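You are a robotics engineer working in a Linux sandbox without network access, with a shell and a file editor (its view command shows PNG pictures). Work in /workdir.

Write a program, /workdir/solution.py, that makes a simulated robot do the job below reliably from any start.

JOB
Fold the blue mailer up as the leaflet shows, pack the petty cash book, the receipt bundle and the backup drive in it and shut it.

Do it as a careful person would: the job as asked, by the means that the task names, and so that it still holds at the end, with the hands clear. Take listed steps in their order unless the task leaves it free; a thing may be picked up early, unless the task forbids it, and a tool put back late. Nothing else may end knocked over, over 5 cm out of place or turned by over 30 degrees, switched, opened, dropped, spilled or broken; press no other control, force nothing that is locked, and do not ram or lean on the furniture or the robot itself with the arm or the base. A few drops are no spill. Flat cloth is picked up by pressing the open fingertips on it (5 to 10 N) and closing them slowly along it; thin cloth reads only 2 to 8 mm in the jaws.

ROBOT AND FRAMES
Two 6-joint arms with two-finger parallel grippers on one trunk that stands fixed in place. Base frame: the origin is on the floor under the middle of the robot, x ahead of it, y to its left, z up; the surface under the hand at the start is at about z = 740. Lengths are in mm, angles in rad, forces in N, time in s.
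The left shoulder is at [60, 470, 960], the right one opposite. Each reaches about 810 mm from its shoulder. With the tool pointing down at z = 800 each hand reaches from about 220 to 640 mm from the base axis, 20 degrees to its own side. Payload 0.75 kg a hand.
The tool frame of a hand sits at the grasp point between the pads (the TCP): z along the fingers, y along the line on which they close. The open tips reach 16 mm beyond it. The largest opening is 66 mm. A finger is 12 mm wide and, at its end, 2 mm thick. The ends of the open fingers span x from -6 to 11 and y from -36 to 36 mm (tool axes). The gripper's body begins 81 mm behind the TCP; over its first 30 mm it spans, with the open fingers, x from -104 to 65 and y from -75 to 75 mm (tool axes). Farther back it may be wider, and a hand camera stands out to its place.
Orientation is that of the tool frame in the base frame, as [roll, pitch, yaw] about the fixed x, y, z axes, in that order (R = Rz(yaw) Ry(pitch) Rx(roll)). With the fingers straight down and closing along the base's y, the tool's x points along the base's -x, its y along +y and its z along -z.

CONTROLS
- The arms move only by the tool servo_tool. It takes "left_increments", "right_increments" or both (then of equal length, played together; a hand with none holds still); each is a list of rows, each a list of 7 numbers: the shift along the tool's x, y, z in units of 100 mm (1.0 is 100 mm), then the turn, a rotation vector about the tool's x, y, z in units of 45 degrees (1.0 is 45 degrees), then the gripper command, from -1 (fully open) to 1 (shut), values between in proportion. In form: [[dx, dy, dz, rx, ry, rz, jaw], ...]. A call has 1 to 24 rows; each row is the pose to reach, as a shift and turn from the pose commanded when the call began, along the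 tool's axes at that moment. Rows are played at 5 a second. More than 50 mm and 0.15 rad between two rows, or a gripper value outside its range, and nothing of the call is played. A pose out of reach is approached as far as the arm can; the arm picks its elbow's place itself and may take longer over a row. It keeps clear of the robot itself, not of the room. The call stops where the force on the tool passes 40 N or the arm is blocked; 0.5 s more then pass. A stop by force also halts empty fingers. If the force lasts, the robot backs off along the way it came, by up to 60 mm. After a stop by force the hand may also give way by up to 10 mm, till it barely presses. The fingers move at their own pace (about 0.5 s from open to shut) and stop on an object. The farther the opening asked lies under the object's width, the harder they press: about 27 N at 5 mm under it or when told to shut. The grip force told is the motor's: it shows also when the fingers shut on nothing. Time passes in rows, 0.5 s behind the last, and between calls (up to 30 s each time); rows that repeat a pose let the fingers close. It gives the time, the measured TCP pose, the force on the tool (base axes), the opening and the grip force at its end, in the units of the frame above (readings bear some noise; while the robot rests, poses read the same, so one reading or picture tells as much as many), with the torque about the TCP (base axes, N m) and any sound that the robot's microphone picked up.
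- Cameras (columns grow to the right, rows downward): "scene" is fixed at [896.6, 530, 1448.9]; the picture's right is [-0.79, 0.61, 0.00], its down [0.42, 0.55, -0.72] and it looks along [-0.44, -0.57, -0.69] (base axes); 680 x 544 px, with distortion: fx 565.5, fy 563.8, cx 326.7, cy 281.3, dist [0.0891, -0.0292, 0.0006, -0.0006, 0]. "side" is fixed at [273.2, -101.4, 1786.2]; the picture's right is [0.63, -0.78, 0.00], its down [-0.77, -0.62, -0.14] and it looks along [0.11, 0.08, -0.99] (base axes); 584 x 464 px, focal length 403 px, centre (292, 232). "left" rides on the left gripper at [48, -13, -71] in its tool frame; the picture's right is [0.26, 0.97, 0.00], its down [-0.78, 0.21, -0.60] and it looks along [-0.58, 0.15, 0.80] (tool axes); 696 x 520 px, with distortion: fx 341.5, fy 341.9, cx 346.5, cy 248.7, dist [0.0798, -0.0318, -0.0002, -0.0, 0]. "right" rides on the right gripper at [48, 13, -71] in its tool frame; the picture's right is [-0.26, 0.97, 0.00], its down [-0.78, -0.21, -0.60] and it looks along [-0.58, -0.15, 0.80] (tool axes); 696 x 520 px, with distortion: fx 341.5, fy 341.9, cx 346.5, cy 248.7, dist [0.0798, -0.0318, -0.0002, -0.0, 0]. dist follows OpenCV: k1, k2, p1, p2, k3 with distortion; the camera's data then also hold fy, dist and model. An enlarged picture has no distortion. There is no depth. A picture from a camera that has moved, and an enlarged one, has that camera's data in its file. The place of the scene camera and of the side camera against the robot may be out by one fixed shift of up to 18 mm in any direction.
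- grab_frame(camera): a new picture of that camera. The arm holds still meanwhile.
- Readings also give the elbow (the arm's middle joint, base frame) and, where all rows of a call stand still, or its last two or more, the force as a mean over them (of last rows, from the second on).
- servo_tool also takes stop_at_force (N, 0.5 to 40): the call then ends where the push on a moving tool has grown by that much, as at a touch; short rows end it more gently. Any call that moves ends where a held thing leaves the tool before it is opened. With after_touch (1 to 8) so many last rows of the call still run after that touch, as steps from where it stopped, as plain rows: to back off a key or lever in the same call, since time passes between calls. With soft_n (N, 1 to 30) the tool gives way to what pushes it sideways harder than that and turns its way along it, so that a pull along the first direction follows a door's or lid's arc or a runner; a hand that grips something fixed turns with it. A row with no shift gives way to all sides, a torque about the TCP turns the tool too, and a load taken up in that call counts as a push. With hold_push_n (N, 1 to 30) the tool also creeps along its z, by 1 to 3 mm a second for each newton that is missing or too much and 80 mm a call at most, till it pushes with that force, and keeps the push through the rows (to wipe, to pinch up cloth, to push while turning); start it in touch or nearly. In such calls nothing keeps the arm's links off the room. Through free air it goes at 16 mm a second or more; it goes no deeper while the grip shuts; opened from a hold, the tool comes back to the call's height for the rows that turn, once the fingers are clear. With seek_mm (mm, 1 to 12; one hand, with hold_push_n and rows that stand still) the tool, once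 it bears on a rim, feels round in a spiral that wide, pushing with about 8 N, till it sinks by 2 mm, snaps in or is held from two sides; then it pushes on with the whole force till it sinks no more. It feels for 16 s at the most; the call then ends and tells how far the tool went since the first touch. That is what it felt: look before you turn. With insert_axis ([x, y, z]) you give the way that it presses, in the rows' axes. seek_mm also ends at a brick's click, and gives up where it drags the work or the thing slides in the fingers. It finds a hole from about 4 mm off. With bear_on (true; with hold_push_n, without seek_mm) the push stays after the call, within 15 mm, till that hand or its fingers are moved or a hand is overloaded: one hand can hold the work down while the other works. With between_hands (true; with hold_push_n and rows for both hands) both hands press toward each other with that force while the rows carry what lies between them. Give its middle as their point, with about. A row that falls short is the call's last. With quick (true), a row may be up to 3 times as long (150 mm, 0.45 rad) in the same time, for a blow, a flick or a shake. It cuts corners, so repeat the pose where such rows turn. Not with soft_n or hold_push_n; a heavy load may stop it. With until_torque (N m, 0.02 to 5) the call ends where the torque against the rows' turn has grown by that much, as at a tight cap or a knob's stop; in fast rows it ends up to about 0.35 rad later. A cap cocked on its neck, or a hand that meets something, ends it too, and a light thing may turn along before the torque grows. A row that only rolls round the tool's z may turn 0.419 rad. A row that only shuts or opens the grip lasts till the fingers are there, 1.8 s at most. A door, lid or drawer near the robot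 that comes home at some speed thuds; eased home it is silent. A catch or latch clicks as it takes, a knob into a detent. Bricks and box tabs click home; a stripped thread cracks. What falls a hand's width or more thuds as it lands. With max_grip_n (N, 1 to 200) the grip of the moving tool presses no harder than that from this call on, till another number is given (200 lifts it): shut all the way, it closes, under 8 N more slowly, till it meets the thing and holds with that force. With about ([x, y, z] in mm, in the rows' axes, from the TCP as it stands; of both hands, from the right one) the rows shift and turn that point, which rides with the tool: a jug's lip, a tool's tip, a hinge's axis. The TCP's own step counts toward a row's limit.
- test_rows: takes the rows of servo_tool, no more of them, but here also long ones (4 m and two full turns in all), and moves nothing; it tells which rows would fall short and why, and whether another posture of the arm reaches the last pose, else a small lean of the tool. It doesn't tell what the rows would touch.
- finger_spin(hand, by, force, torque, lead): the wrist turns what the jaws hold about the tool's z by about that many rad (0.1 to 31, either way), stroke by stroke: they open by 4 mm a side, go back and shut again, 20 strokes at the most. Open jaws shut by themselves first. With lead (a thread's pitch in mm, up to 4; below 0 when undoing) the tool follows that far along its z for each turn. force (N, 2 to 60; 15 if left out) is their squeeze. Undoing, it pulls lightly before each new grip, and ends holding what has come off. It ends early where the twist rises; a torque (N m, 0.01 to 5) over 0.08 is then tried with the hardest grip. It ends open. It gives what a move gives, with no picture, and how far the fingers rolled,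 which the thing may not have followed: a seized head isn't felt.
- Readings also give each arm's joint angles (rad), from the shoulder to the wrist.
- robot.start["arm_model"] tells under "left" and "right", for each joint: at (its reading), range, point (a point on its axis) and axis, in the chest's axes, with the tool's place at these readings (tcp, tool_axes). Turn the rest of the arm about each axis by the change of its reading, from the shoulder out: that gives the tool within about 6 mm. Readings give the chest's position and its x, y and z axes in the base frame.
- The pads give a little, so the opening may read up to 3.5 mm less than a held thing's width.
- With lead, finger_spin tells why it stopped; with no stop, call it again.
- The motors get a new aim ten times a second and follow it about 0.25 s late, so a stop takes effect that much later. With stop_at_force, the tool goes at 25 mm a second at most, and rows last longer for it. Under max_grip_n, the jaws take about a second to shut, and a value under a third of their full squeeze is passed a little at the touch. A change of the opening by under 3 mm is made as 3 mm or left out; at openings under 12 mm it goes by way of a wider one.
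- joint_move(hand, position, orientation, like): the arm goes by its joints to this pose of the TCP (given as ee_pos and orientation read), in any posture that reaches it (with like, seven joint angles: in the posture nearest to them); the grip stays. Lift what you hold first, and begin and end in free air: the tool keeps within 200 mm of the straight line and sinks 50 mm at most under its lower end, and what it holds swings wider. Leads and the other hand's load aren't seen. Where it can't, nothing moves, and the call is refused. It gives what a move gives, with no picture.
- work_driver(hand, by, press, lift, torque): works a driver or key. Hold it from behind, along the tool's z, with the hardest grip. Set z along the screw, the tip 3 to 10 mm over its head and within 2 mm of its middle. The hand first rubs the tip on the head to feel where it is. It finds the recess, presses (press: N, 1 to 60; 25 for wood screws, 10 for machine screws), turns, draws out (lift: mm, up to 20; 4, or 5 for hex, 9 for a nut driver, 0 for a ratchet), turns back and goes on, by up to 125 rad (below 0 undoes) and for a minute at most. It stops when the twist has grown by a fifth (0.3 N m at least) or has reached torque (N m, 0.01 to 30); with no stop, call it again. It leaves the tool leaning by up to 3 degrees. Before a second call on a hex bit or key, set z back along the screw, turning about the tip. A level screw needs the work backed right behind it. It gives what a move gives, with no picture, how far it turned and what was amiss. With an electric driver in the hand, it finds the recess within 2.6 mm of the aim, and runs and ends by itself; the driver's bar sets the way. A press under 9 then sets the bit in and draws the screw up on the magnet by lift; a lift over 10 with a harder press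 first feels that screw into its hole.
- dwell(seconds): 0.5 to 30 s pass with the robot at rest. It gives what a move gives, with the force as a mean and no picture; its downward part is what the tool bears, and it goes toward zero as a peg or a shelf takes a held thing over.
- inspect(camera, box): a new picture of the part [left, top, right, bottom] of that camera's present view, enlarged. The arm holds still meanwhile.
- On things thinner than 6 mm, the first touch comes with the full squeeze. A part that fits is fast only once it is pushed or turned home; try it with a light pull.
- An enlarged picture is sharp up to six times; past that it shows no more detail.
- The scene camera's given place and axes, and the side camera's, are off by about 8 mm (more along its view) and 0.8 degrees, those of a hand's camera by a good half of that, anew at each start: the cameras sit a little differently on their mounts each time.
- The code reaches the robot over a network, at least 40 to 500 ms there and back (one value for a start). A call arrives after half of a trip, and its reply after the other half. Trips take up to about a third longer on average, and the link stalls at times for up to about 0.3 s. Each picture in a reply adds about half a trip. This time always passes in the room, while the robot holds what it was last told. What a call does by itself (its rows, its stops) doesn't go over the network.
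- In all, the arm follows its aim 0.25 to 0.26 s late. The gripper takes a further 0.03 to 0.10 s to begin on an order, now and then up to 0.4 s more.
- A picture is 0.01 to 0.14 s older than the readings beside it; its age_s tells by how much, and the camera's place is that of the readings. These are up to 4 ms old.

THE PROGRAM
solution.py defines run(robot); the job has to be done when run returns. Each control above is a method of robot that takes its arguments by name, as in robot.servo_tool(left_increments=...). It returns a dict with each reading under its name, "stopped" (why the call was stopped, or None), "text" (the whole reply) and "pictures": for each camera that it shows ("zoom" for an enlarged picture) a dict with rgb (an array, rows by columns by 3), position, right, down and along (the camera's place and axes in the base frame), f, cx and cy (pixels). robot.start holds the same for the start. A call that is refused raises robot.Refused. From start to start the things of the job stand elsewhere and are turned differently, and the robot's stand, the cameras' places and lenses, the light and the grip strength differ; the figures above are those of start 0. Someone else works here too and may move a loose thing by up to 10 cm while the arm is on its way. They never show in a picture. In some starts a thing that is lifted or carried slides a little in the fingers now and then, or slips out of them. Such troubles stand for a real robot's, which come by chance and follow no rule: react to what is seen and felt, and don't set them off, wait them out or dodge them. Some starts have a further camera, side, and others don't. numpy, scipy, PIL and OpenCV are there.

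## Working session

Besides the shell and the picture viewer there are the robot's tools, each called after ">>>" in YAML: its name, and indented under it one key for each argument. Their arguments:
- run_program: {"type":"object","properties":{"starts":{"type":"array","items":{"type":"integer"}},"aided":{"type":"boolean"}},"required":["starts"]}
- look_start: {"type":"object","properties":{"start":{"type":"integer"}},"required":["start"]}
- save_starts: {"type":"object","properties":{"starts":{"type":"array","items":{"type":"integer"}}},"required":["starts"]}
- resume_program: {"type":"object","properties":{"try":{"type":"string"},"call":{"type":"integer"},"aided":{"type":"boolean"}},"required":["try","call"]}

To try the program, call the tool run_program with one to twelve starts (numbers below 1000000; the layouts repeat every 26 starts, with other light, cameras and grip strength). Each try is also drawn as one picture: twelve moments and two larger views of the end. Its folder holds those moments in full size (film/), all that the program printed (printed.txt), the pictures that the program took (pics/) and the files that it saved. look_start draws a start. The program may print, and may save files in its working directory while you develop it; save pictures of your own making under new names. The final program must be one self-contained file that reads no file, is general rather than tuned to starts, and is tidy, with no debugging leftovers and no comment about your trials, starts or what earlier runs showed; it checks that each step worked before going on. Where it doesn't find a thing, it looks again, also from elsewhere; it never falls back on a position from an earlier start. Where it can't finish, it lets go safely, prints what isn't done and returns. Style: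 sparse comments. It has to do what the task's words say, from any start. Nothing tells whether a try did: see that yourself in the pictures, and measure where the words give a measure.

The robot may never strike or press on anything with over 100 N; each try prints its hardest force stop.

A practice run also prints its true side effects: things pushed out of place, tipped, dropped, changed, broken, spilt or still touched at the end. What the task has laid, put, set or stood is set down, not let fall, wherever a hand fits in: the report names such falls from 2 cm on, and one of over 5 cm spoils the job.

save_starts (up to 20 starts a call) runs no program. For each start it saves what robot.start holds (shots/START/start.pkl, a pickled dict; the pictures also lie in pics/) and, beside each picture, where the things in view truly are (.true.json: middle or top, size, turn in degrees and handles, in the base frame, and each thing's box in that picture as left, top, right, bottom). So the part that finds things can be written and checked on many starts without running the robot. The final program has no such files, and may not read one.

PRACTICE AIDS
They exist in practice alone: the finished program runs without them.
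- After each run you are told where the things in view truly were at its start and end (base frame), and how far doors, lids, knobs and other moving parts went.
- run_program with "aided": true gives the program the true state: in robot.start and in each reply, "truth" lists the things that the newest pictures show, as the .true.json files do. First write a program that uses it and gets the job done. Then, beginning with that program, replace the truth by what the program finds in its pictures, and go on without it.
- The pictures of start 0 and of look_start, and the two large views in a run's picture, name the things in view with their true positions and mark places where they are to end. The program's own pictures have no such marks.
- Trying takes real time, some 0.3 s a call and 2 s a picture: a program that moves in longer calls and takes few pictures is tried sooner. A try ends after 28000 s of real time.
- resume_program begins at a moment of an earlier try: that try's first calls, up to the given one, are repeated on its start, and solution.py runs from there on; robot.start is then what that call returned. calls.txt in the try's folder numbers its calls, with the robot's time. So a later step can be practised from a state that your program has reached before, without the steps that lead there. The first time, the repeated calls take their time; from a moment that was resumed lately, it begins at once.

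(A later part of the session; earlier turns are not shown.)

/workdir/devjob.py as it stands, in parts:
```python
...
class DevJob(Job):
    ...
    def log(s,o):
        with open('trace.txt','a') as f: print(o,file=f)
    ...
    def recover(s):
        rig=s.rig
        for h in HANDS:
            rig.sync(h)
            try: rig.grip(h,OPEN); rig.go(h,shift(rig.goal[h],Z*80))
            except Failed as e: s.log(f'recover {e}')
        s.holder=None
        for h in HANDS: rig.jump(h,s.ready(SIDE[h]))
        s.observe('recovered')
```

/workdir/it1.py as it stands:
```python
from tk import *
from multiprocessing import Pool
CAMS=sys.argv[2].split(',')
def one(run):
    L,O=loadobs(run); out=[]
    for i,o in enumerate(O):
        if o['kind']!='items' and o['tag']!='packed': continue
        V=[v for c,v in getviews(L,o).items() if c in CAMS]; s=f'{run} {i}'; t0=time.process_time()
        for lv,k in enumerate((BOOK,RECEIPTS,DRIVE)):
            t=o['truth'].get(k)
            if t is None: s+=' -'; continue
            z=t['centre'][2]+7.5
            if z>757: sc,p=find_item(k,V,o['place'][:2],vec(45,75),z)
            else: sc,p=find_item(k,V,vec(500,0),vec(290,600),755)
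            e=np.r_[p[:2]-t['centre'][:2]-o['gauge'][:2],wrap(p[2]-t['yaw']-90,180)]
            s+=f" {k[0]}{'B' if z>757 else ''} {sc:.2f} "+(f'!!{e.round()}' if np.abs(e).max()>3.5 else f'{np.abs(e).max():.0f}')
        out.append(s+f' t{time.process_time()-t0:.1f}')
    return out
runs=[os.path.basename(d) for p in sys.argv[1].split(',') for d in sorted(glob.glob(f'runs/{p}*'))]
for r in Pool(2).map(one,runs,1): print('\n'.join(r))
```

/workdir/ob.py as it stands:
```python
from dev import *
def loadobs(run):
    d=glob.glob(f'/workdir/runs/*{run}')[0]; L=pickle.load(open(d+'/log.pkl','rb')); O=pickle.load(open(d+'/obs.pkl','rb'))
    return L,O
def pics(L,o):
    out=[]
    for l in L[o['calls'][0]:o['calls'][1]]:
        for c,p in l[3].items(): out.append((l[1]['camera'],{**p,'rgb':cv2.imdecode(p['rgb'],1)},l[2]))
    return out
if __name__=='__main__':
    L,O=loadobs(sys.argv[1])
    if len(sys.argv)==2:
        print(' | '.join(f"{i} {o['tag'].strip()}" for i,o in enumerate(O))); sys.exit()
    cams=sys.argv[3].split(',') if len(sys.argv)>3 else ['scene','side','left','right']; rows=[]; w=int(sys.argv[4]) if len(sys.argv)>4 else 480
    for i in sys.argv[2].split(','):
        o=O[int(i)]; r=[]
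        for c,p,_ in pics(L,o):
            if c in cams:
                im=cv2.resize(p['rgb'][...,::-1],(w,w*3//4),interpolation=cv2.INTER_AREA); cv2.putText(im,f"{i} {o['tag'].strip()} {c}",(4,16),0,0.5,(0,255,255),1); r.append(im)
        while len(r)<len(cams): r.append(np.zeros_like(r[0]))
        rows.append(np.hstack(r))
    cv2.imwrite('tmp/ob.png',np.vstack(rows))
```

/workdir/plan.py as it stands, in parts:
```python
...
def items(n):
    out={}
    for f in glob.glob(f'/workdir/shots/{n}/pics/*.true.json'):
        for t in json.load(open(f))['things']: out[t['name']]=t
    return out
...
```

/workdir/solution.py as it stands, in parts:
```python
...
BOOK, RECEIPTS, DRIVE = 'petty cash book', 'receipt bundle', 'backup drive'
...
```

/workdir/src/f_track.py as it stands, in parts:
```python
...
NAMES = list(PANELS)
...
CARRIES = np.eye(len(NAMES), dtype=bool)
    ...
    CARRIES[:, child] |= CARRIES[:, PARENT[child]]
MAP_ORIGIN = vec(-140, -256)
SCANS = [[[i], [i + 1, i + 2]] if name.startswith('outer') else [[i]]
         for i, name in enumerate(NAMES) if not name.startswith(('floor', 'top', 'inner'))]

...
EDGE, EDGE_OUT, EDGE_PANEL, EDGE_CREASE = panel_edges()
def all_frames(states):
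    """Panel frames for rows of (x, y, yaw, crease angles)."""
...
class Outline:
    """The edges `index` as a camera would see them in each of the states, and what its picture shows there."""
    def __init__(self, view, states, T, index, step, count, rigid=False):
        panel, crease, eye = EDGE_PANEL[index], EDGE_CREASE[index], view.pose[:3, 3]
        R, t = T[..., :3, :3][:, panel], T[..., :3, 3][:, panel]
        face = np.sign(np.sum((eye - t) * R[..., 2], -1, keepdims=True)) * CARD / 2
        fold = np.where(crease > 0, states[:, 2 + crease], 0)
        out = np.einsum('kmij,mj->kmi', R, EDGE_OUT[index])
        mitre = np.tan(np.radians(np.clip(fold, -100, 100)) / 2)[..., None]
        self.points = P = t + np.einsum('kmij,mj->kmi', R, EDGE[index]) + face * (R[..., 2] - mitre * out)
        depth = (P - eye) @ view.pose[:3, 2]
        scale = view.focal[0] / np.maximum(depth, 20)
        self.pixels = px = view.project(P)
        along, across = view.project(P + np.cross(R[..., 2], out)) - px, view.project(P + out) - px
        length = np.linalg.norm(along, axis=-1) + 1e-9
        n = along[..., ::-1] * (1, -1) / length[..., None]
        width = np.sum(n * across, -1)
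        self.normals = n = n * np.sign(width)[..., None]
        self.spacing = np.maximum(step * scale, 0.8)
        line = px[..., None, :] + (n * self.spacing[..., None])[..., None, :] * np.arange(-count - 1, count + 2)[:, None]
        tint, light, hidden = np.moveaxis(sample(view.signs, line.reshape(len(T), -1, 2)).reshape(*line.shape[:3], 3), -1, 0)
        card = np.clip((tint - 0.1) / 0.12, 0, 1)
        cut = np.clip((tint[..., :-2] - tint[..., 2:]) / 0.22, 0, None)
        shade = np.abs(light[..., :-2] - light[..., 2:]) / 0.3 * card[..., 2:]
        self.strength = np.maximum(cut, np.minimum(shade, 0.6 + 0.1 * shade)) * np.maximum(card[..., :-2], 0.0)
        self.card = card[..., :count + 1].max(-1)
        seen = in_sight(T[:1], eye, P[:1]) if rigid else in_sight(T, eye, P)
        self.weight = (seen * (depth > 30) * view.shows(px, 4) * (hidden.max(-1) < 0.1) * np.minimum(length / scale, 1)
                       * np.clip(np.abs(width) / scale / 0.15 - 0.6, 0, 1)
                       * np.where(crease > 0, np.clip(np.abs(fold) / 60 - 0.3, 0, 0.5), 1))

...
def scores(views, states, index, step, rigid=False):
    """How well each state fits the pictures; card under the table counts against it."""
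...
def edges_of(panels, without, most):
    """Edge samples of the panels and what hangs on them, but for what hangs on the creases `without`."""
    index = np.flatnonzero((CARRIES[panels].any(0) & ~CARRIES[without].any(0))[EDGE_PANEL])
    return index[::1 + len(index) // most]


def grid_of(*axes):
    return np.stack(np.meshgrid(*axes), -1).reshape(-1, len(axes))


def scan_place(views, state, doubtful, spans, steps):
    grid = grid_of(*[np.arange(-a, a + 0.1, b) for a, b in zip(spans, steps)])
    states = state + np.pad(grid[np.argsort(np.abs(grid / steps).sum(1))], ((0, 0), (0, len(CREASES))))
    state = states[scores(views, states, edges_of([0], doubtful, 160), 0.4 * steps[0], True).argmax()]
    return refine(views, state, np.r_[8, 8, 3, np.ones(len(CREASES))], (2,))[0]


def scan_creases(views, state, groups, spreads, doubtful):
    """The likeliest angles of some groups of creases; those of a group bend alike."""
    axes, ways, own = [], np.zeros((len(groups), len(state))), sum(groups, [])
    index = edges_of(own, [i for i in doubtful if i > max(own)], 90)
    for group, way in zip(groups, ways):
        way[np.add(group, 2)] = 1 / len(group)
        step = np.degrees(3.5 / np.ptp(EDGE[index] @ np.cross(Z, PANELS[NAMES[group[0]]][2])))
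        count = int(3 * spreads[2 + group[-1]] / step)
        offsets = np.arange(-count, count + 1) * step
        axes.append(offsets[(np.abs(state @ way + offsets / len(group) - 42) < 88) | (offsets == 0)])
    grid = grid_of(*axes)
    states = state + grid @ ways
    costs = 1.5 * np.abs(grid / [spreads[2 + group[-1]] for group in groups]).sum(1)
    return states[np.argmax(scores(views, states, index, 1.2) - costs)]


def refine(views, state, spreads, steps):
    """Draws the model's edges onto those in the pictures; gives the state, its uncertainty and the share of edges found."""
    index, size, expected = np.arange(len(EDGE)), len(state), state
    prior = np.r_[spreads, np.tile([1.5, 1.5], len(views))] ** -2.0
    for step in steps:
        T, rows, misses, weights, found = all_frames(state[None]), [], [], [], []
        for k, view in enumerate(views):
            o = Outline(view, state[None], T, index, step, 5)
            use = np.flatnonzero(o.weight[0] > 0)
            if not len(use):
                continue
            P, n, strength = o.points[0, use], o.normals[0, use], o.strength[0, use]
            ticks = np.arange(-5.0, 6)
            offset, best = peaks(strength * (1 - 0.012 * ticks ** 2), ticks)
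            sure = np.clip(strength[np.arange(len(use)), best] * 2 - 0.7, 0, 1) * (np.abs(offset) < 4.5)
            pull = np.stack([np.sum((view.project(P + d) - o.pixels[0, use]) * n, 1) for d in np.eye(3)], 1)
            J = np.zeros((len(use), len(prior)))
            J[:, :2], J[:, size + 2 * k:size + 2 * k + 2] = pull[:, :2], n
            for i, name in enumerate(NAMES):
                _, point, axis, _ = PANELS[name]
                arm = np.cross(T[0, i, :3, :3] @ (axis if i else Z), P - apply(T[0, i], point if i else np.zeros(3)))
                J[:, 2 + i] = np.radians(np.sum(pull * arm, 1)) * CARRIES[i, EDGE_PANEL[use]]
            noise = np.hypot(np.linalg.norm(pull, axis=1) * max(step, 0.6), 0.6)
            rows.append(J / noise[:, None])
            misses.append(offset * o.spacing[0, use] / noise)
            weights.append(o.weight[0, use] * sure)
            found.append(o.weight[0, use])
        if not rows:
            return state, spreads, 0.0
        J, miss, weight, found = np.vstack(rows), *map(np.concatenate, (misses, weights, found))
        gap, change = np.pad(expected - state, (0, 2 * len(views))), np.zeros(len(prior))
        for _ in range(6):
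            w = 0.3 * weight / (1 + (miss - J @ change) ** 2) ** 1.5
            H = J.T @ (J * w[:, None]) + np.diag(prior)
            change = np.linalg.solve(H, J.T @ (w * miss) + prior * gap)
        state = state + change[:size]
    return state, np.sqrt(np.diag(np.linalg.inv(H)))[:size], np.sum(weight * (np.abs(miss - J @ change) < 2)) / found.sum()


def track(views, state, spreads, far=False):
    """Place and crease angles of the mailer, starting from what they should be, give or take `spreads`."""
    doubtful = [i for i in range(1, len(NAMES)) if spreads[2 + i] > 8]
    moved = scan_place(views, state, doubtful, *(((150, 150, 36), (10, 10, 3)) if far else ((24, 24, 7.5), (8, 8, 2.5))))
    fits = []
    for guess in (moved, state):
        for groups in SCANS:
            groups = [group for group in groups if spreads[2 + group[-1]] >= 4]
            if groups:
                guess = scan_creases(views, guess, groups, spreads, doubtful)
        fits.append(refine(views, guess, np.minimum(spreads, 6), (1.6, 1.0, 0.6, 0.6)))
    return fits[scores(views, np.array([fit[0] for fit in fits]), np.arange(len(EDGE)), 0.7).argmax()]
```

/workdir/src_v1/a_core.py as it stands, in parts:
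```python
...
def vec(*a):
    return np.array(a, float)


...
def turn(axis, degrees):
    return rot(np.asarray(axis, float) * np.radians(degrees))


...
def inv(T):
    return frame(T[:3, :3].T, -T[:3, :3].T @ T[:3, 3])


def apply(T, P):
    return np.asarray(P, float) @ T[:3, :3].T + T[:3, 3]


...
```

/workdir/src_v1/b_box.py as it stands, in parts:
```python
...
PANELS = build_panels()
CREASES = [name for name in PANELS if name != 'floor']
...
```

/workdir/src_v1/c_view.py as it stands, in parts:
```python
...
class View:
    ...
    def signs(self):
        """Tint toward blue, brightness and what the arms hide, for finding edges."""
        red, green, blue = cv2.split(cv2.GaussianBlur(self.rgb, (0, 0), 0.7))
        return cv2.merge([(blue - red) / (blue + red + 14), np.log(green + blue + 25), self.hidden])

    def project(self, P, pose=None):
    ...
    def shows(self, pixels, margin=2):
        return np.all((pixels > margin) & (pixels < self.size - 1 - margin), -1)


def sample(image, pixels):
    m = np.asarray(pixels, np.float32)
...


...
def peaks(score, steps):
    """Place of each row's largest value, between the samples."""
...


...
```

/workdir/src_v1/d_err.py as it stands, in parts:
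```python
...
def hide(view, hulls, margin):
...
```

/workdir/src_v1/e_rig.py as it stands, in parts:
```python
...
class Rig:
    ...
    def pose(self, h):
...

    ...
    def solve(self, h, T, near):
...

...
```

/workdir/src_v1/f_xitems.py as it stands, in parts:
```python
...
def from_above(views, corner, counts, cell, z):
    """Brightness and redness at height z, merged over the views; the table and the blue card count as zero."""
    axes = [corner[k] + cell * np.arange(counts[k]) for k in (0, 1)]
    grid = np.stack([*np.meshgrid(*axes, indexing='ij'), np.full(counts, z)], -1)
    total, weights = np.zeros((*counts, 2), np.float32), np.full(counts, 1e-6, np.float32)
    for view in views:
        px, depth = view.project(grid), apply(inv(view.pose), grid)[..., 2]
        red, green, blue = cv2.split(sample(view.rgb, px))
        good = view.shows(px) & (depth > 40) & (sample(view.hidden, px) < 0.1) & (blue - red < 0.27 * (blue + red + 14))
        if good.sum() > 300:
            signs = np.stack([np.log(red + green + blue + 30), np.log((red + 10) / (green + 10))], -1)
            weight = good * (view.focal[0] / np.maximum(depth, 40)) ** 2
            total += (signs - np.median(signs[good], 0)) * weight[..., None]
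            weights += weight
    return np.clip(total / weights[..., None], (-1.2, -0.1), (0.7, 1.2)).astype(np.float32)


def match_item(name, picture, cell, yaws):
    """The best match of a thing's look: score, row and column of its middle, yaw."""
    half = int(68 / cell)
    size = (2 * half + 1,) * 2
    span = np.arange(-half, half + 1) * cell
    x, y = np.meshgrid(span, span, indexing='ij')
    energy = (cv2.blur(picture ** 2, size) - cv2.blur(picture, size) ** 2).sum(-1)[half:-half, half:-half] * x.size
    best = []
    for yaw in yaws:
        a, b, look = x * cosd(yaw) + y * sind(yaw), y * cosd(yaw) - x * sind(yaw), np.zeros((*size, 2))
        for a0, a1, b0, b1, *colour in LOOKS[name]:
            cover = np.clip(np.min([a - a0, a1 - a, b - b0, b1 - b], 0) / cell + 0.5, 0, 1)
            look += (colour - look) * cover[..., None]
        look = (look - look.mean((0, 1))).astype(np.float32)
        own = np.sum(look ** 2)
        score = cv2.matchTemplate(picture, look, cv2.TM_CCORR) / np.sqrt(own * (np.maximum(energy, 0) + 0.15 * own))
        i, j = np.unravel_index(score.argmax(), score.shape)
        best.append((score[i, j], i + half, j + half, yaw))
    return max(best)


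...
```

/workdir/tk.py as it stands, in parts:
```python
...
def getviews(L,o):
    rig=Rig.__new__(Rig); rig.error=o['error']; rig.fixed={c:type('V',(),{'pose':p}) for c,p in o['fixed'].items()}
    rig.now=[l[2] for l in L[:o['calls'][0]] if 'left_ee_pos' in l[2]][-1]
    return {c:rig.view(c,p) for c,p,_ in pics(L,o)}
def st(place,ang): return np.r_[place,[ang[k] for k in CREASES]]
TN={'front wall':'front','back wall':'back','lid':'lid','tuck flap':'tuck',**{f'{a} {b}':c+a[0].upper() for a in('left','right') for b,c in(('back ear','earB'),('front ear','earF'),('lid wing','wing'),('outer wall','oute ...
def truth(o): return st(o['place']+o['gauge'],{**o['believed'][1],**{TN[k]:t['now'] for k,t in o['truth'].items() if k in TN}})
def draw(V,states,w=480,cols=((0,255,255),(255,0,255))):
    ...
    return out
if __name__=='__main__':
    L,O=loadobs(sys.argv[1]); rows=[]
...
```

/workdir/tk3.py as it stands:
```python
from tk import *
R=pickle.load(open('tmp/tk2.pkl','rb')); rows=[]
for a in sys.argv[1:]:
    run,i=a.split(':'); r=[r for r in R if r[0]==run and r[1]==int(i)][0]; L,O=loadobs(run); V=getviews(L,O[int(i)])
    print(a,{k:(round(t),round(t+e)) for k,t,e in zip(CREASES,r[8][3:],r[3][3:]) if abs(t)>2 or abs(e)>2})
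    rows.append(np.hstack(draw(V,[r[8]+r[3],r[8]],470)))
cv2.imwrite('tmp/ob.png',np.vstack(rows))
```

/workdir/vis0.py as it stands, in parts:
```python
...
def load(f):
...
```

View /workdir/tmp/ob.png

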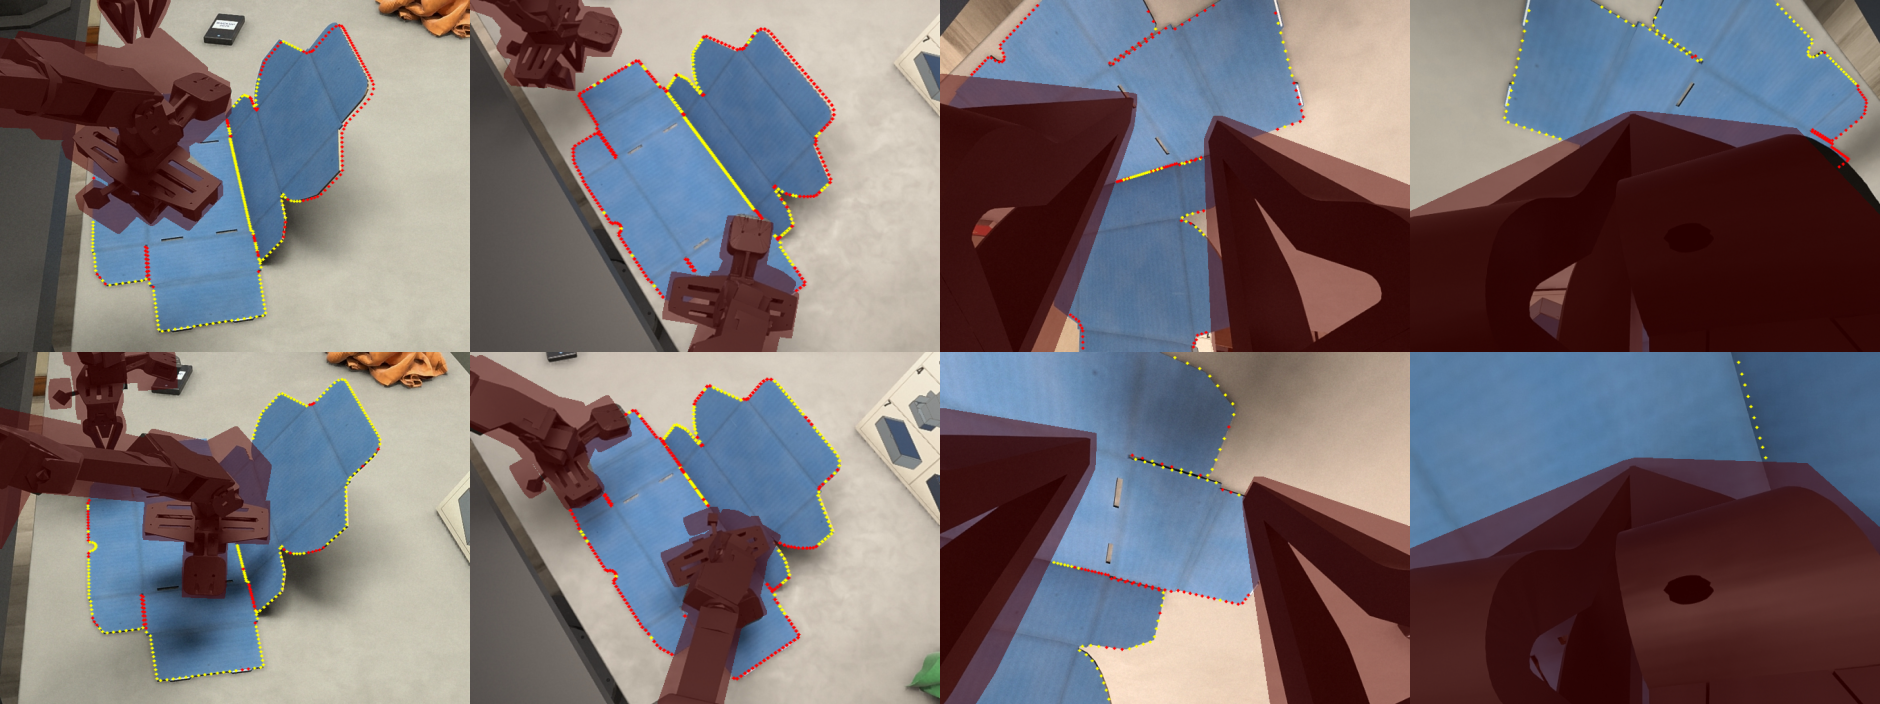

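```bash
cd /workdir; python3 - <<'E'
s=open('src/c_view.py').read()
s=s.replace('''        """Tint toward blue, brightness and what the arms hide, for finding edges."""
        red, green, blue = cv2.split(cv2.GaussianBlur(self.rgb, (0, 0), 0.7))
        return cv2.merge([(blue - red) / (blue + red + 14), np.log(green + blue + 25), self.hidden])
''','''        """Tint toward blue (without the camera's colour cast), brightness and what the arms hide."""
        red, green, blue = cv2.split(cv2.GaussianBlur(self.rgb, (0, 0), 0.7))
        tint = (blue - red) / (blue + red + 14)
        card = tint[(tint > 0.14) & (blue > 80)]
        cast = float(np.clip(np.median(card) - 0.31, -0.11, 0.03)) if card.size > 2000 else -0.04
        return cv2.merge([tint - cast, np.log(green + blue + 25), self.hidden])
''')
open('src/c_view.py','w').write(s)
s=open('src/f_track.py').read()
a=s.index('def scan_creases('); b=s.index('def refine(')
s=s[:a]+'''def scan_creases(views, state, groups, spreads, doubtful):
    """The likeliest angles of groups of creases that bend alike; far from the expected ones only on clear evidence."""
    axes, ways, own = [], np.zeros((len(groups), len(state))), sum(groups, [])
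    index = edges_of(own, [i for i in doubtful if i > max(own)], 90)
    for group, way in zip(groups, ways):
        way[np.add(group, 2)] = 1 / len(group)
        step = np.degrees(3.5 / np.ptp(EDGE[index] @ np.cross(Z, PANELS[NAMES[group[0]]][2])))
        offsets = np.arange(-int(220 / step), int(220 / step)) * step
        axes.append(offsets[(np.abs(state @ way + offsets / len(group) - 40) < 80) | (offsets == 0)])
    grid = grid_of(*axes)
    states = state + grid @ ways
    costs = 1.5 * np.abs(grid / [spreads[2 + group[-1]] for group in groups]).sum(1)
    values = scores(views, states, index, 1.2)
    return states[np.argmax(values - np.where(values > JUMP, np.minimum(costs, JUMP), costs))]


'''+s[b:]
a=s.index('def track(')
s=s[:a]+'''def track(views, state, spreads, far=False):
    """Place and crease angles of the mailer, starting from what they should be, give or take `spreads`."""
    doubtful = [i for i in range(1, len(NAMES)) if spreads[2 + i] > 8]
    moved = scan_place(views, state, doubtful, *(((150, 150, 36), (10, 10, 3)) if far else ((24, 24, 7.5), (8, 8, 2.5))))
    fits = []
    for guess in (moved, state)[:1 + np.any(np.abs(moved - state)[:3] > (4, 4, 1.5))]:
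        for groups in SCANS:
            for part in [groups] if groups[0][0] in doubtful else [[group] for group in groups]:
                if spreads[2 + part[0][0]] > 1:
                    guess = scan_creases(views, guess, part, spreads, doubtful)
        fits.append(refine(views, guess, np.minimum(spreads, 6), (1.6, 1.0, 0.6, 0.6)))
    return fits[scores(views, np.array([fit[0] for fit in fits]), np.arange(len(EDGE)), 0.7).argmax()]
'''
s=s.replace("MAP_ORIGIN = vec(-140, -256)\n","MAP_ORIGIN = vec(-140, -256)\nJUMP = 7.0\n")
s=s.replace("np.maximum(step * scale, 0.8)","np.maximum(step * scale, 1.2)")
open('src/f_track.py','w').write(s)
E
cat > tk2.py <<'E'
from tk import *
from multiprocessing import Pool
CAMS=(sys.argv[2] if len(sys.argv)>2 else 'scene,side,left,right').split(',')
def one(run):
    L,O=loadobs(run); out=[]; est=None; ptr=None; locked=set(); ix=lambda k:3+CREASES.index(k)
    for i,o in enumerate(O):
        if o['kind']!='observe': continue
        tr=truth(o); b=st(*o['believed']); known=np.r_[[1,1,1],[k in o['known'] for k in CREASES]]>0; tag=o['tag']
        if tag in('cal','recovered') or not any('left_ee_pos' in l[2] for l in L[:o['calls'][0]]): continue
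        V={c:v for c,v in getviews(L,o).items() if c in CAMS}; rng=np.random.default_rng(i); doubt={}
        if est is None:
            est=b.copy(); ptr=b.copy()
            for k in 'LR':
                if b[ix('top'+k)]+b[ix('inner'+k)]>170 and (tag!='rolled' or k=='R' and b[ix('outerL')]>80): locked|={n+k for n in('outer','top','inner','earF','earB')}
        for k in CREASES:
            if abs(tr[ix(k)]-ptr[ix(k)])>7 and known[ix(k)]: est[ix(k)]=tr[ix(k)]+rng.normal()*8; doubt[k]=15
        if tag=='shift' and np.abs(tr-est)[:2].max()>20: est[:3]=tr[:3]+rng.normal(size=3)*(6,6,2)
        if tag=='rolled':
            k='L' if b[ix('outerL')]>80 and 'outerL' not in locked else 'R'
            for n in('outer','top','inner'): est[ix(n+k)]=90; doubt[n+k]=50
        if tag=='lid': doubt.update(lid=30,tuck=20); est[ix('lid')]=est[ix('tuck')]=90
        for k in locked: est[ix(k)]=90
        sp=np.r_[3,3,1,[0.1 if k in locked else doubt.get(k,4 if abs(est[ix(k)])>3 else 2) for k in CREASES]]
        t=time.process_time(); s,sd,share=track(list(V.values()),est,sp); far=''
        t=time.process_time()-t
        e=(s-tr)*known
        for k in('L','R'):
            a,c=ix('top'+k),ix('inner'+k)
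            if known[a] and known[c]: e[c]+=e[a]
            e[a]=0
            if s[a]+s[c]>165 and s[a-1]>80: locked|={n+k for n in('outer','top','inner','earF','earB')}
        out.append((run,i,tag+far,e,sd,share,t,known,tr,est)); est=s.copy(); ptr=np.where(known,tr,ptr)
    return out
if __name__=='__main__':
    runs=[os.path.basename(d) for p in sys.argv[1].split(',') for d in sorted(glob.glob(f'runs/{p}*'))]
    R=sum(Pool(2).map(one,runs,1),[]); pickle.dump(R,open('tmp/tk2.pkl','wb'))
    E=np.array([r[3] for r in R]); N=['x','y','yaw']+CREASES
    print(len(R),'time',np.percentile([r[6] for r in R],[50,95]),'share',np.percentile([r[5] for r in R],[0,5,50]))
    print(' '.join(f'{n}:{np.percentile(np.abs(E[:,k]),90):.1f}' for k,n in enumerate(N)))
    lim=np.r_[2.5,2.5,0.8,[3 if k in('front','back','lid') else 6 for k in CREASES]]; n=0
    for run,i,tag,e,sd,share,t,known,tr,b in R:
        bad=np.flatnonzero(np.abs(e)>lim)
        if len(bad) or share<0.3:
            n+=1
            if n<32: print(run[:3]+run[9:],i,tag,f'{share:.2f}',' '.join(f'{N[k]}:{e[k]:.0f}({sd[k]:.1f};t{tr[k]:.0f} b{b[k]:.0f})' for k in bad))
    print('bad',n)
E
time python3 tk2.py 036,039,04
```

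```text
153 time [0.76 1.38] share [0.03 0.67 0.81]
x:1.3 y:1.3 yaw:0.2 front:1.3 back:1.1 lid:1.1 tuck:0.9 earBL:1.4 earFL:1.8 wingL:1.6 outerL:1.4 topL:0.0 innerL:1.9 earBR:1.2 earFR:1.4 wingR:1.5 outerR:1.8 topR:0.0 innerR:1.7
03613 31 the front wall 0.19 x:-14(1.0;t443 b400) yaw:4(0.2;t-13 b-0) front:29(1.2;t56 b52)
0363 34 the front wall 0.68 outerL:11(1.9;t0 b-1)
0364 32 the front wall 0.76 front:9(1.2;t88 b96) earFL:11(0.7;t-12 b-6) earFR:18(1.1;t-19 b-19)
0364 33 back 0.77 front:9(1.2;t88 b97) earFL:11(0.7;t-12 b-1) earFR:18(1.6;t-19 b-1)
0364 35 the back wall 0.81 earFL:11(1.0;t-12 b-1)
0452 8 rolled 0.70 earFL:-8(1.4;t90 b84)
0462 1 lid 0.13 x:35(0.8;t338 b400) y:-30(0.8;t17 b6) yaw:32(0.3;t-25 b2) lid:37(1.5;t2 b90) wingR:8(1.0;t92 b93)
0462 3 later 0.06 x:28(1.9;t345 b373) y:-72(1.3;t62 b-13) yaw:80(0.9;t-74 b6) back:6(2.2;t89 b95) lid:19(3.5;t-9 b8) tuck:101(2.1;t-5 b96) wingR:8(4.0;t92 b100)
0472 8 shut 0.07 x:37(1.1;t341 b399) y:51(0.8;t-72 b5) yaw:-19(0.5;t22 b2) tuck:-82(6.0;t82 b71)
0472 9 later 0.07 x:15(1.2;t341 b379) y:38(0.9;t-72 b-22) yaw:-21(0.4;t22 b2) lid:4(2.1;t9 b10) tuck:-82(1.8;t82 b-0) wingR:15(1.8;t93 b96)
0482 5 lid 0.75 wingR:-14(0.6;t93 b93)
0482 6 later 0.03 x:27(1.4;t345 b399) y:57(1.0;t-78 b5) yaw:-22(0.6;t21 b2) front:5(1.6;t89 b90) back:5(1.6;t91 b91) wingR:-15(1.4;t92 b79)
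0492 8 lid 0.72 wingR:-14(0.7;t93 b92)
0492 9 later 0.69 wingR:-15(0.7;t93 b79)
bad 14
real	1m41.240s
user	3m16.477s
sys	0m2.820s
```

```bash
cd /workdir; python3 tk3.py 036_start4:32 049_start2:8
```

```text
036_start4:32 {'front': (88, 97), 'back': (50, 49), 'earFL': (-12, -1), 'wingL': (15, 15), 'earFR': (-19, -1), 'outerR': (0, -3), 'innerR': (0, 3)}
049_start2:8 {'front': (89, 90), 'back': (91, 91), 'lid': (91, 90), 'tuck': (89, 89), 'earBL': (90, 90), 'earFL': (90, 90), 'wingL': (93, 93), 'outerL': (90, 90), 'topL': (92, 92), 'innerL': (87, 87), 'earBR': (90, 90), 'earFR': (90, 90), 'wingR': (93, 79), 'outerR': (90, 90), 'topR': (95, 95), 'innerR': (85, 85)}
```

View /workdir/tmp/ob.png

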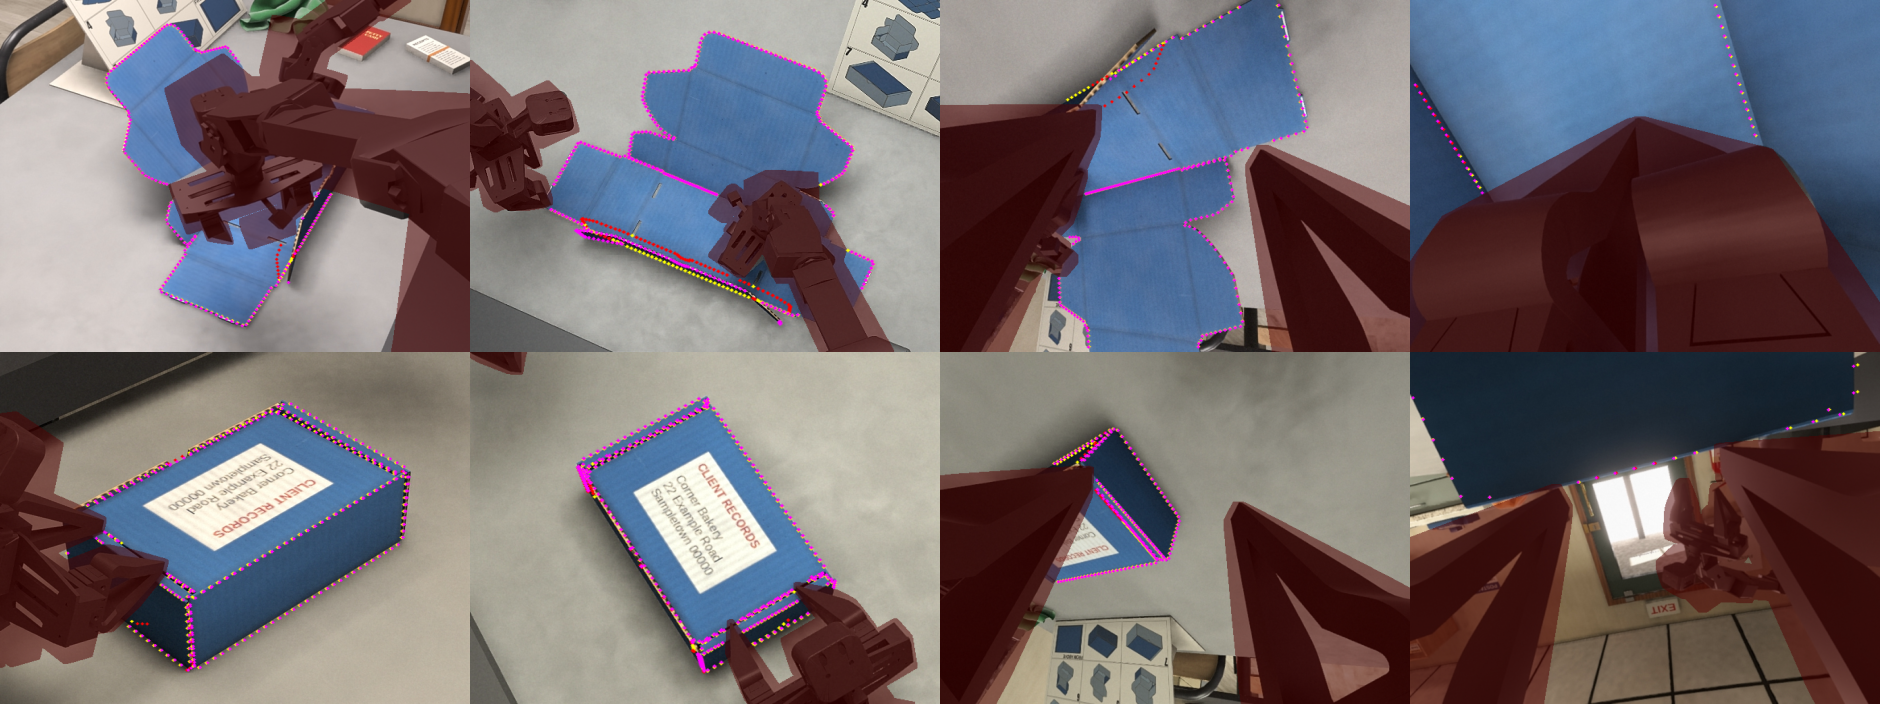

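```bash
cd /workdir; python3 - <<'E'
s=open('src/f_track.py').read()
a=s.index('def refine('); b=s.index('def track(')
s=s[:a]+'''def refine(views, state, spreads, steps):
    """Draws the model's edges onto those in the pictures; gives the state, and for each panel how much of the
    outline that it carries was found and how much should have been."""
    index, size, expected = np.arange(len(EDGE)), len(state), state
    prior = np.r_[spreads, np.tile([1.5, 1.5], len(views))] ** -2.0
    for step in steps:
        T, parts = all_frames(state[None]), []
        for k, view in enumerate(views):
            o = Outline(view, state[None], T, index, step, 5)
            P, n, strength, ticks = o.points[0], o.normals[0], o.strength[0], np.arange(-5.0, 6)
            offset, best = peaks(strength * (1 - 0.012 * ticks ** 2), ticks)
            sure = np.clip(strength[index, best] * 2 - 0.7, 0, 1) * (np.abs(offset) < 4.5)
            pull = np.stack([np.sum((view.project(P + d) - o.pixels[0]) * n, 1) for d in np.eye(3)], 1)
            J = np.zeros((len(P), len(prior)))
            J[:, :2], J[:, size + 2 * k:size + 2 * k + 2] = pull[:, :2], n
            for i, name in enumerate(NAMES):
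                _, point, axis, _ = PANELS[name]
                arm = np.cross(T[0, i, :3, :3] @ (axis if i else Z), P - apply(T[0, i], point if i else np.zeros(3)))
                J[:, 2 + i] = np.radians(np.sum(pull * arm, 1)) * CARRIES[i, EDGE_PANEL]
            noise = np.hypot(np.linalg.norm(pull, axis=1) * max(step, 0.6), 0.6)
            part = J / noise[:, None], offset * o.spacing[0] / noise, o.weight[0], sure
            parts.append([a[o.weight[0] > 0] for a in part])
        J, miss, shown, sure = map(np.concatenate, zip(*parts))
        gap, change = np.pad(expected - state, (0, 2 * len(views))), np.zeros(len(prior))
        for _ in range(6):
            w = 0.3 * shown * sure / (1 + (miss - J @ change) ** 2) ** 1.5
            change = np.linalg.solve(J.T @ (J * w[:, None]) + np.diag(prior), J.T @ (w * miss) + prior * gap)
        state = state + change[:size]
    telling = np.minimum(np.abs(J[:, 2:size]) / 0.4, 1)
    return state, (shown * sure * (np.abs(miss - J @ change) < 2)) @ telling, shown @ telling


'''+s[b:]
open('src/f_track.py','w').write(s)
s=open('tk2.py').read()
s=s.replace("s,sd,share=track(list(V.values()),est,sp); far=''","s,fo,sh=track(list(V.values()),est,sp); share=fo[0]/sh[0]; sd=np.r_[0,0,fo]; far=''.join(f' ?{k}{fo[ix(k)-2]:.0f}/{sh[ix(k)-2]:.0f}' for k in doubt if k[:3]!='top' and fo[ix(k)-2]<max(4,0.45*sh[ix(k)-2]))")
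s=s.replace("if len(bad) or share<0.3:","if len(bad) or share<0.45 or '?' in tag:").replace('n<32','n<45')
open('tk2.py','w').write(s)
E
time python3 tk2.py 036,039,04
```

```text
153 time [0.75 1.37] share [0.03 0.66 0.81]
x:1.3 y:1.3 yaw:0.2 front:1.3 back:1.1 lid:1.1 tuck:0.9 earBL:1.4 earFL:1.8 wingL:1.6 outerL:1.4 topL:0.0 innerL:1.9 earBR:1.2 earFR:1.4 wingR:1.5 outerR:1.8 topR:0.0 innerR:1.7
03613 31 the front wall ?front21/90 0.19 x:-14(0.0;t443 b400) yaw:4(100.1;t-13 b-0) front:29(20.6;t56 b52)
03617 32 the front wall ?earFR0/1 0.84 
0362 26 the front wall ?earFR3/5 0.78 
0363 34 the front wall 0.68 outerL:11(4.6;t0 b-1)
0364 32 the front wall ?front7/71 ?earFL12/45 ?earFR7/16 0.75 front:9(7.1;t88 b96) earFL:11(12.2;t-12 b-6) earFR:18(6.6;t-19 b-19)
0364 33 back 0.76 front:9(6.7;t88 b97) earFL:11(12.7;t-12 b-1) earFR:18(3.0;t-19 b-1)
0364 35 the back wall 0.81 earFL:11(3.3;t-12 b-1)
0452 8 rolled 0.69 earFL:-8(5.4;t90 b84)
0462 1 lid ?lid21/148 ?tuck9/48 0.14 x:35(0.0;t338 b400) y:-30(0.0;t17 b6) yaw:32(50.5;t-25 b2) lid:37(21.3;t2 b90) wingR:8(5.6;t92 b93)
0462 3 later ?lid3/46 0.06 x:28(0.0;t345 b373) y:-72(0.0;t62 b-13) yaw:80(7.3;t-74 b6) back:6(2.8;t89 b95) lid:19(2.6;t-9 b8) tuck:101(3.7;t-5 b96) wingR:8(0.0;t92 b100)
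0472 8 shut ?lid12/91 ?tuck0/6 0.07 x:37(0.0;t341 b399) y:51(0.0;t-72 b5) yaw:-19(27.0;t22 b2) tuck:-82(0.0;t82 b71)
0472 9 later 0.08 x:15(0.0;t341 b379) y:38(0.0;t-72 b-22) yaw:-21(31.5;t22 b2) lid:4(15.0;t9 b10) tuck:-82(3.2;t82 b-0) wingR:15(1.5;t93 b96)
0482 5 lid ?tuck0/0 0.76 wingR:-14(10.7;t93 b93)
0482 6 later 0.03 x:27(0.0;t345 b399) y:57(0.0;t-78 b5) yaw:-22(12.8;t21 b2) front:5(2.5;t89 b90) back:5(4.6;t91 b91) wingR:-15(3.2;t92 b79)
0492 8 lid 0.73 wingR:-14(5.9;t93 b92)
0492 9 later 0.68 wingR:-15(14.0;t93 b79)
bad 16
real	1m39.963s
user	3m14.075s
sys	0m3.009s
```

```bash
cd /workdir; cat it2.py; python3 - <<'E'
s=open('src/f_xitems.py').read()
a=s.index('    for view in views:\n        px, depth'); b=s.index('def match_item')
s=s[:a]+'''    for view in views:
        px, depth = view.project(grid), apply(inv(view.pose), grid)[..., 2]
        distance = np.linalg.norm(grid - view.pose[:3, 3], axis=-1)
        steep = (view.pose[2, 3] - z) / distance
        red, green, blue = cv2.split(sample(view.rgb, px))
        tint, _, hidden = cv2.split(sample(view.signs, px))
        good = view.shows(px) & (depth > 0.55 * distance) & (hidden < 0.1) & (steep > 0.4)
        card = (tint > 0.22) & (blue > 45)
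        if np.sum(good & ~card) > 300:
            signs = np.stack([np.log(red + green + blue + 30), np.log((red + 10) / (green + 10))], -1)
            weight = good * np.minimum(view.focal[0] / np.maximum(depth, 40), 1.2) ** 2 * steep ** 4
            total += (signs - np.median(signs[good & ~card], 0)) * (weight * ~card)[..., None]
            weights += weight
    return np.clip(total / weights[..., None], (-1.2, -0.6), (0.7, 1.2)).astype(np.float32)


'''+s[b:]
open('src/f_xitems.py','w').write(s)
E
for c in scene,side,left,right scene,left,right; do python3 it1.py 036,045 $c | cut -c1-130 | sed 's/_start//' | awk 'NR%2==1 || /045/'; done
```

```text
from tk import *
rows=[]
for a in sys.argv[1:]:
    run,i=a.split(':'); L,O=loadobs(run); o=O[int(i)]; V=getviews(L,o); r=[]
    for vs in [[v] for v in V.values()]+[list(V.values())]:
        m=from_above(vs,vec(142,-668),(239,446),3.0,755)
        im=np.stack([128+m[...,0]*100,128+m[...,0]*100,128+m[...,0]*100+m[...,1]*120],-1).clip(0,255).astype(np.uint8)[::-1,::-1]
        r.append(cv2.resize(im,None,fx=0.84,fy=0.84))
    rows.append(np.hstack(r))
cv2.imwrite('tmp/a.png',np.vstack(rows))
0360 1 p 0.77 1 r 0.64 !![2. 4. 1.] b 0.76 !![-1.  6. -1.] t0.9
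0360 3 p 0.85 1 r 0.67 !![ 4. -1. -0.] b 0.69 !![-5.  4. -6.] t1.0
03613 1 p 0.84 !![-3. -5.  0.] r 0.68 3 b 0.72 !![-1. -6. -2.] t0.9
03613 3 p 0.84 !![-3. -5.  0.] r 0.67 !![-4. -1.  0.] b 0.63 !![ 3. -5. -2.] t0.9
03615 1 p 0.81 3 r 0.56 2 b 0.73 3 t1.0
03615 3 p 0.81 3 r 0.42 !![-70. 287.  -4.] b 0.45 !![ 1.  5. -6.] t0.9
03617 1 p 0.72 2 r 0.62 !![5. 4. 0.] b 0.81 !![-6. -0.  2.] t0.9
03617 3 p 0.76 2 r 0.32 !![ 121. 1039.  -83.] b 0.64 !![-8. -2.  0.] t0.9
0362 1 p 0.78 3 r 0.63 2 b 0.67 3 t0.9
0362 3 p 0.83 3 r 0.68 2 b 0.43 !![-0. -0. -6.] t0.9
0363 1 p 0.77 !![-5. -4. -1.] r 0.59 2 b 0.64 !![-3. -5.  0.] t0.9
0363 3 p 0.78 !![-5. -4. -1.] r 0.69 3 b 0.44 !![ 0. -6. -7.] t0.9
0364 1 p 0.82 3 r 0.63 3 b 0.69 3 t0.9
0364 3 p 0.82 3 r 0.63 2 b 0.72 !![ 4. -1.  0.] t0.9
0368 1 p 0.70 !![-4. -4. -1.] r 0.60 3 b 0.73 !![-5. -1. -1.] t0.9
0368 3 p 0.70 !![-4. -5.  0.] r 0.34 !![-77. 780. -34.] b 0.62 3 t0.9
0452 9 p 0.85 3 r 0.76 2 b 0.59 !![10. -3.  9.] t0.9
0452 10 p 0.77 2 r 0.56 2 b 0.59 !![10. -3. 10.] t0.9
0452 13 pB 0.60 1 r 0.26 !![-104.  724.  -45.] b 0.39 !![  25. -318.   22.] t0.6
0452 14 pB 0.63 3 r 0.76 2 b 0.59 !![ 9. -3.  9.] t0.6
0452 15 pB 0.64 3 r 0.53 1 b 0.59 !![ 9. -3.  9.] t0.6
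0452 18 pB 0.13 !![-38.  34.   0.] rB 0.57 1 b 0.41 !![  16. -383.   26.] t0.5
0452 19 pB 0.13 !![-37.  38.  -2.] rB 0.60 0 b 0.59 !![ 9. -2.  9.] t0.5
0452 20 pB 0.13 !![-14.  91.  81.] rB 0.62 0 b 0.59 2 t0.5
0452 23 pB 0.15 !![49. 22.  0.] rB 0.38 3 bB 0.42 !![47. 54. -3.] t0.3
0360 1 p 0.72 2 r 0.62 !![1. 5. 1.] b 0.74 !![-1.  6. -1.] t0.8
0360 3 p 0.88 2 r 0.70 !![ 4. -1.  0.] b 0.68 !![-5.  4. -6.] t0.8
03613 1 p 0.82 !![-3. -5.  0.] r 0.68 3 b 0.60 !![ 10. -10.   0.] t0.8
03613 3 p 0.83 !![-3. -5.  0.] r 0.69 3 b 0.56 !![ 4. -4. -6.] t0.8
03615 1 p 0.79 3 r 0.48 2 b 0.61 3 t0.8
03615 3 p 0.79 3 r 0.35 !![ 483. 1071.   86.] b 0.41 !![ 166. -909.   38.] t0.8
03617 1 p 0.69 2 r 0.61 !![5. 4. 0.] b 0.79 !![-6.  1.  2.] t0.8
03617 3 p 0.64 4 r 0.34 !![ -78. 1074.    7.] b 0.60 !![-8. -2. -2.] t0.8
0362 1 p 0.75 3 r 0.61 2 b 0.61 !![  2.  -1. -16.] t0.8
0362 3 p 0.84 2 r 0.68 2 b 0.37 !![-10.  15. -37.] t0.8
0363 1 p 0.72 !![-4. -4. -1.] r 0.56 2 b 0.61 !![-12.  -3.   3.] t0.8
0363 3 p 0.74 !![-4. -4. -1.] r 0.27 !![-91. 551. -82.] b 0.44 !![ 152. -958.  -84.] t0.8
0364 1 p 0.81 3 r 0.59 3 b 0.70 3 t0.8
0364 3 p 0.79 !![-4. -5. -0.] r 0.70 !![-4. -2. -0.] b 0.52 !![ 5. -2.  2.] t0.8
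0368 1 p 0.68 !![-4. -4. -1.] r 0.59 3 b 0.71 !![-7. -2.  2.] t0.9
0368 3 p 0.68 !![-4. -5.  0.] r 0.31 !![425.  18.  12.] b 0.45 !![ 342. -652.  -66.] t0.8
0452 9 p 0.86 3 r 0.76 2 b 0.56 !![ 13. -10.  -4.] t0.8
0452 10 p 0.77 2 r 0.40 !![486. 216. -45.] b 0.56 !![12. -9. -7.] t0.8
0452 13 pB 0.41 3 r 0.32 !![-68. 476. -45.] b 0.32 !![ -70. -563.   79.] t0.6
0452 14 pB 0.54 !![-4.  2.  0.] r 0.76 2 b 0.57 !![ 13. -10.  -4.] t0.6
0452 15 pB 0.49 !![-5.  1. -2.] r 0.53 1 b 0.57 !![ 13. -10.  -4.] t0.6
0452 18 pB 0.12 !![-36.  47.   0.] rB 0.39 1 b 0.36 !![ -72. -562.   78.] t0.4
0452 19 pB 0.14 !![-34.   5.   0.] rB 0.47 1 b 0.56 !![ 13. -10.  -4.] t0.4
0452 20 pB 0.09 !![-36. -72.   6.] rB 0.16 !![-27.  97.   4.] b 0.58 2 t0.4
0452 23 pB 0.09 !![44. 21. 76.] rB 0.23 !![ 40. -61. -87.] bB 0.14 !![-63.  37. -14.] t0.3
```

```bash
cd /workdir; cat > it3.py <<'E'
from tk import *
rows=[]
for a in sys.argv[1:]:
    run,i,k=a.split(':'); L,O=loadobs(run); o=O[int(i)]; V=getviews(L,o); r=[]; name=[n for n in (BOOK,RECEIPTS,DRIVE) if n[0]==k][0]; t=o['truth'][name]
    c=np.array(t['centre'][:2])+o['gauge'][:2]; z=t['centre'][2]+7.5; yaw=t['yaw']+90
    g=np.stack(np.meshgrid(np.arange(-80,80,0.7),np.arange(-60,60,0.7)),-1); P=np.concatenate([g@turn(Z,yaw)[:2,:2].T+c,np.full((*g.shape[:2],1),z)],-1)
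    for v in V.values():
        px=v.project(P); im=(sample(v.rgb,px)*v.shows(px)[...,None])[...,::-1].astype(np.uint8).copy(); im[sample(v.hidden,px)>0.1]//=2
        for a0,a1,b0,b1,*_ in LOOKS[name]: cv2.rectangle(im,(int((a0+80)/.7),int((b0+60)/.7)),(int((a1+80)/.7),int((b1+60)/.7)),(0,255,0),1)
        r.append(im)
    rows.append(np.hstack(r))
if len(rows)%2: rows.append(rows[0]*0)
cv2.imwrite('tmp/a.png',np.hstack([np.vstack(rows[:len(rows)//2]),np.vstack(rows[len(rows)//2:])]))
E
python3 it3.py 045_start2:9:b 045_start2:20:b 045_start2:23:b 036_start0:1:b 036_start17:1:b 036_start4:1:b 045_start2:10:p 045_start2:15:r 036_start15:1:r 036_start15:3:r 036_start17:3:r 045_start2:18:r; python3 -c "
import json,glob
for t in json.load(open(glob.glob('shots/0/pics/*side.true.json')[0]))['things']:
    if 'mailer ' not in t['name']: print(t['name'],t.get('size'),t.get('centre'))"
```

```text
blue mailer [216.0, 133.0, 3.0] [327.0, 29.0, 741.0]
petty cash book [56.0, 112.0, 15.0] [589.0, -198.0, 748.0]
receipt bundle [56.0, 115.0, 15.0] [451.0, -220.0, 748.0]
backup drive [54.0, 100.0, 15.0] [578.0, 288.0, 748.0]
```

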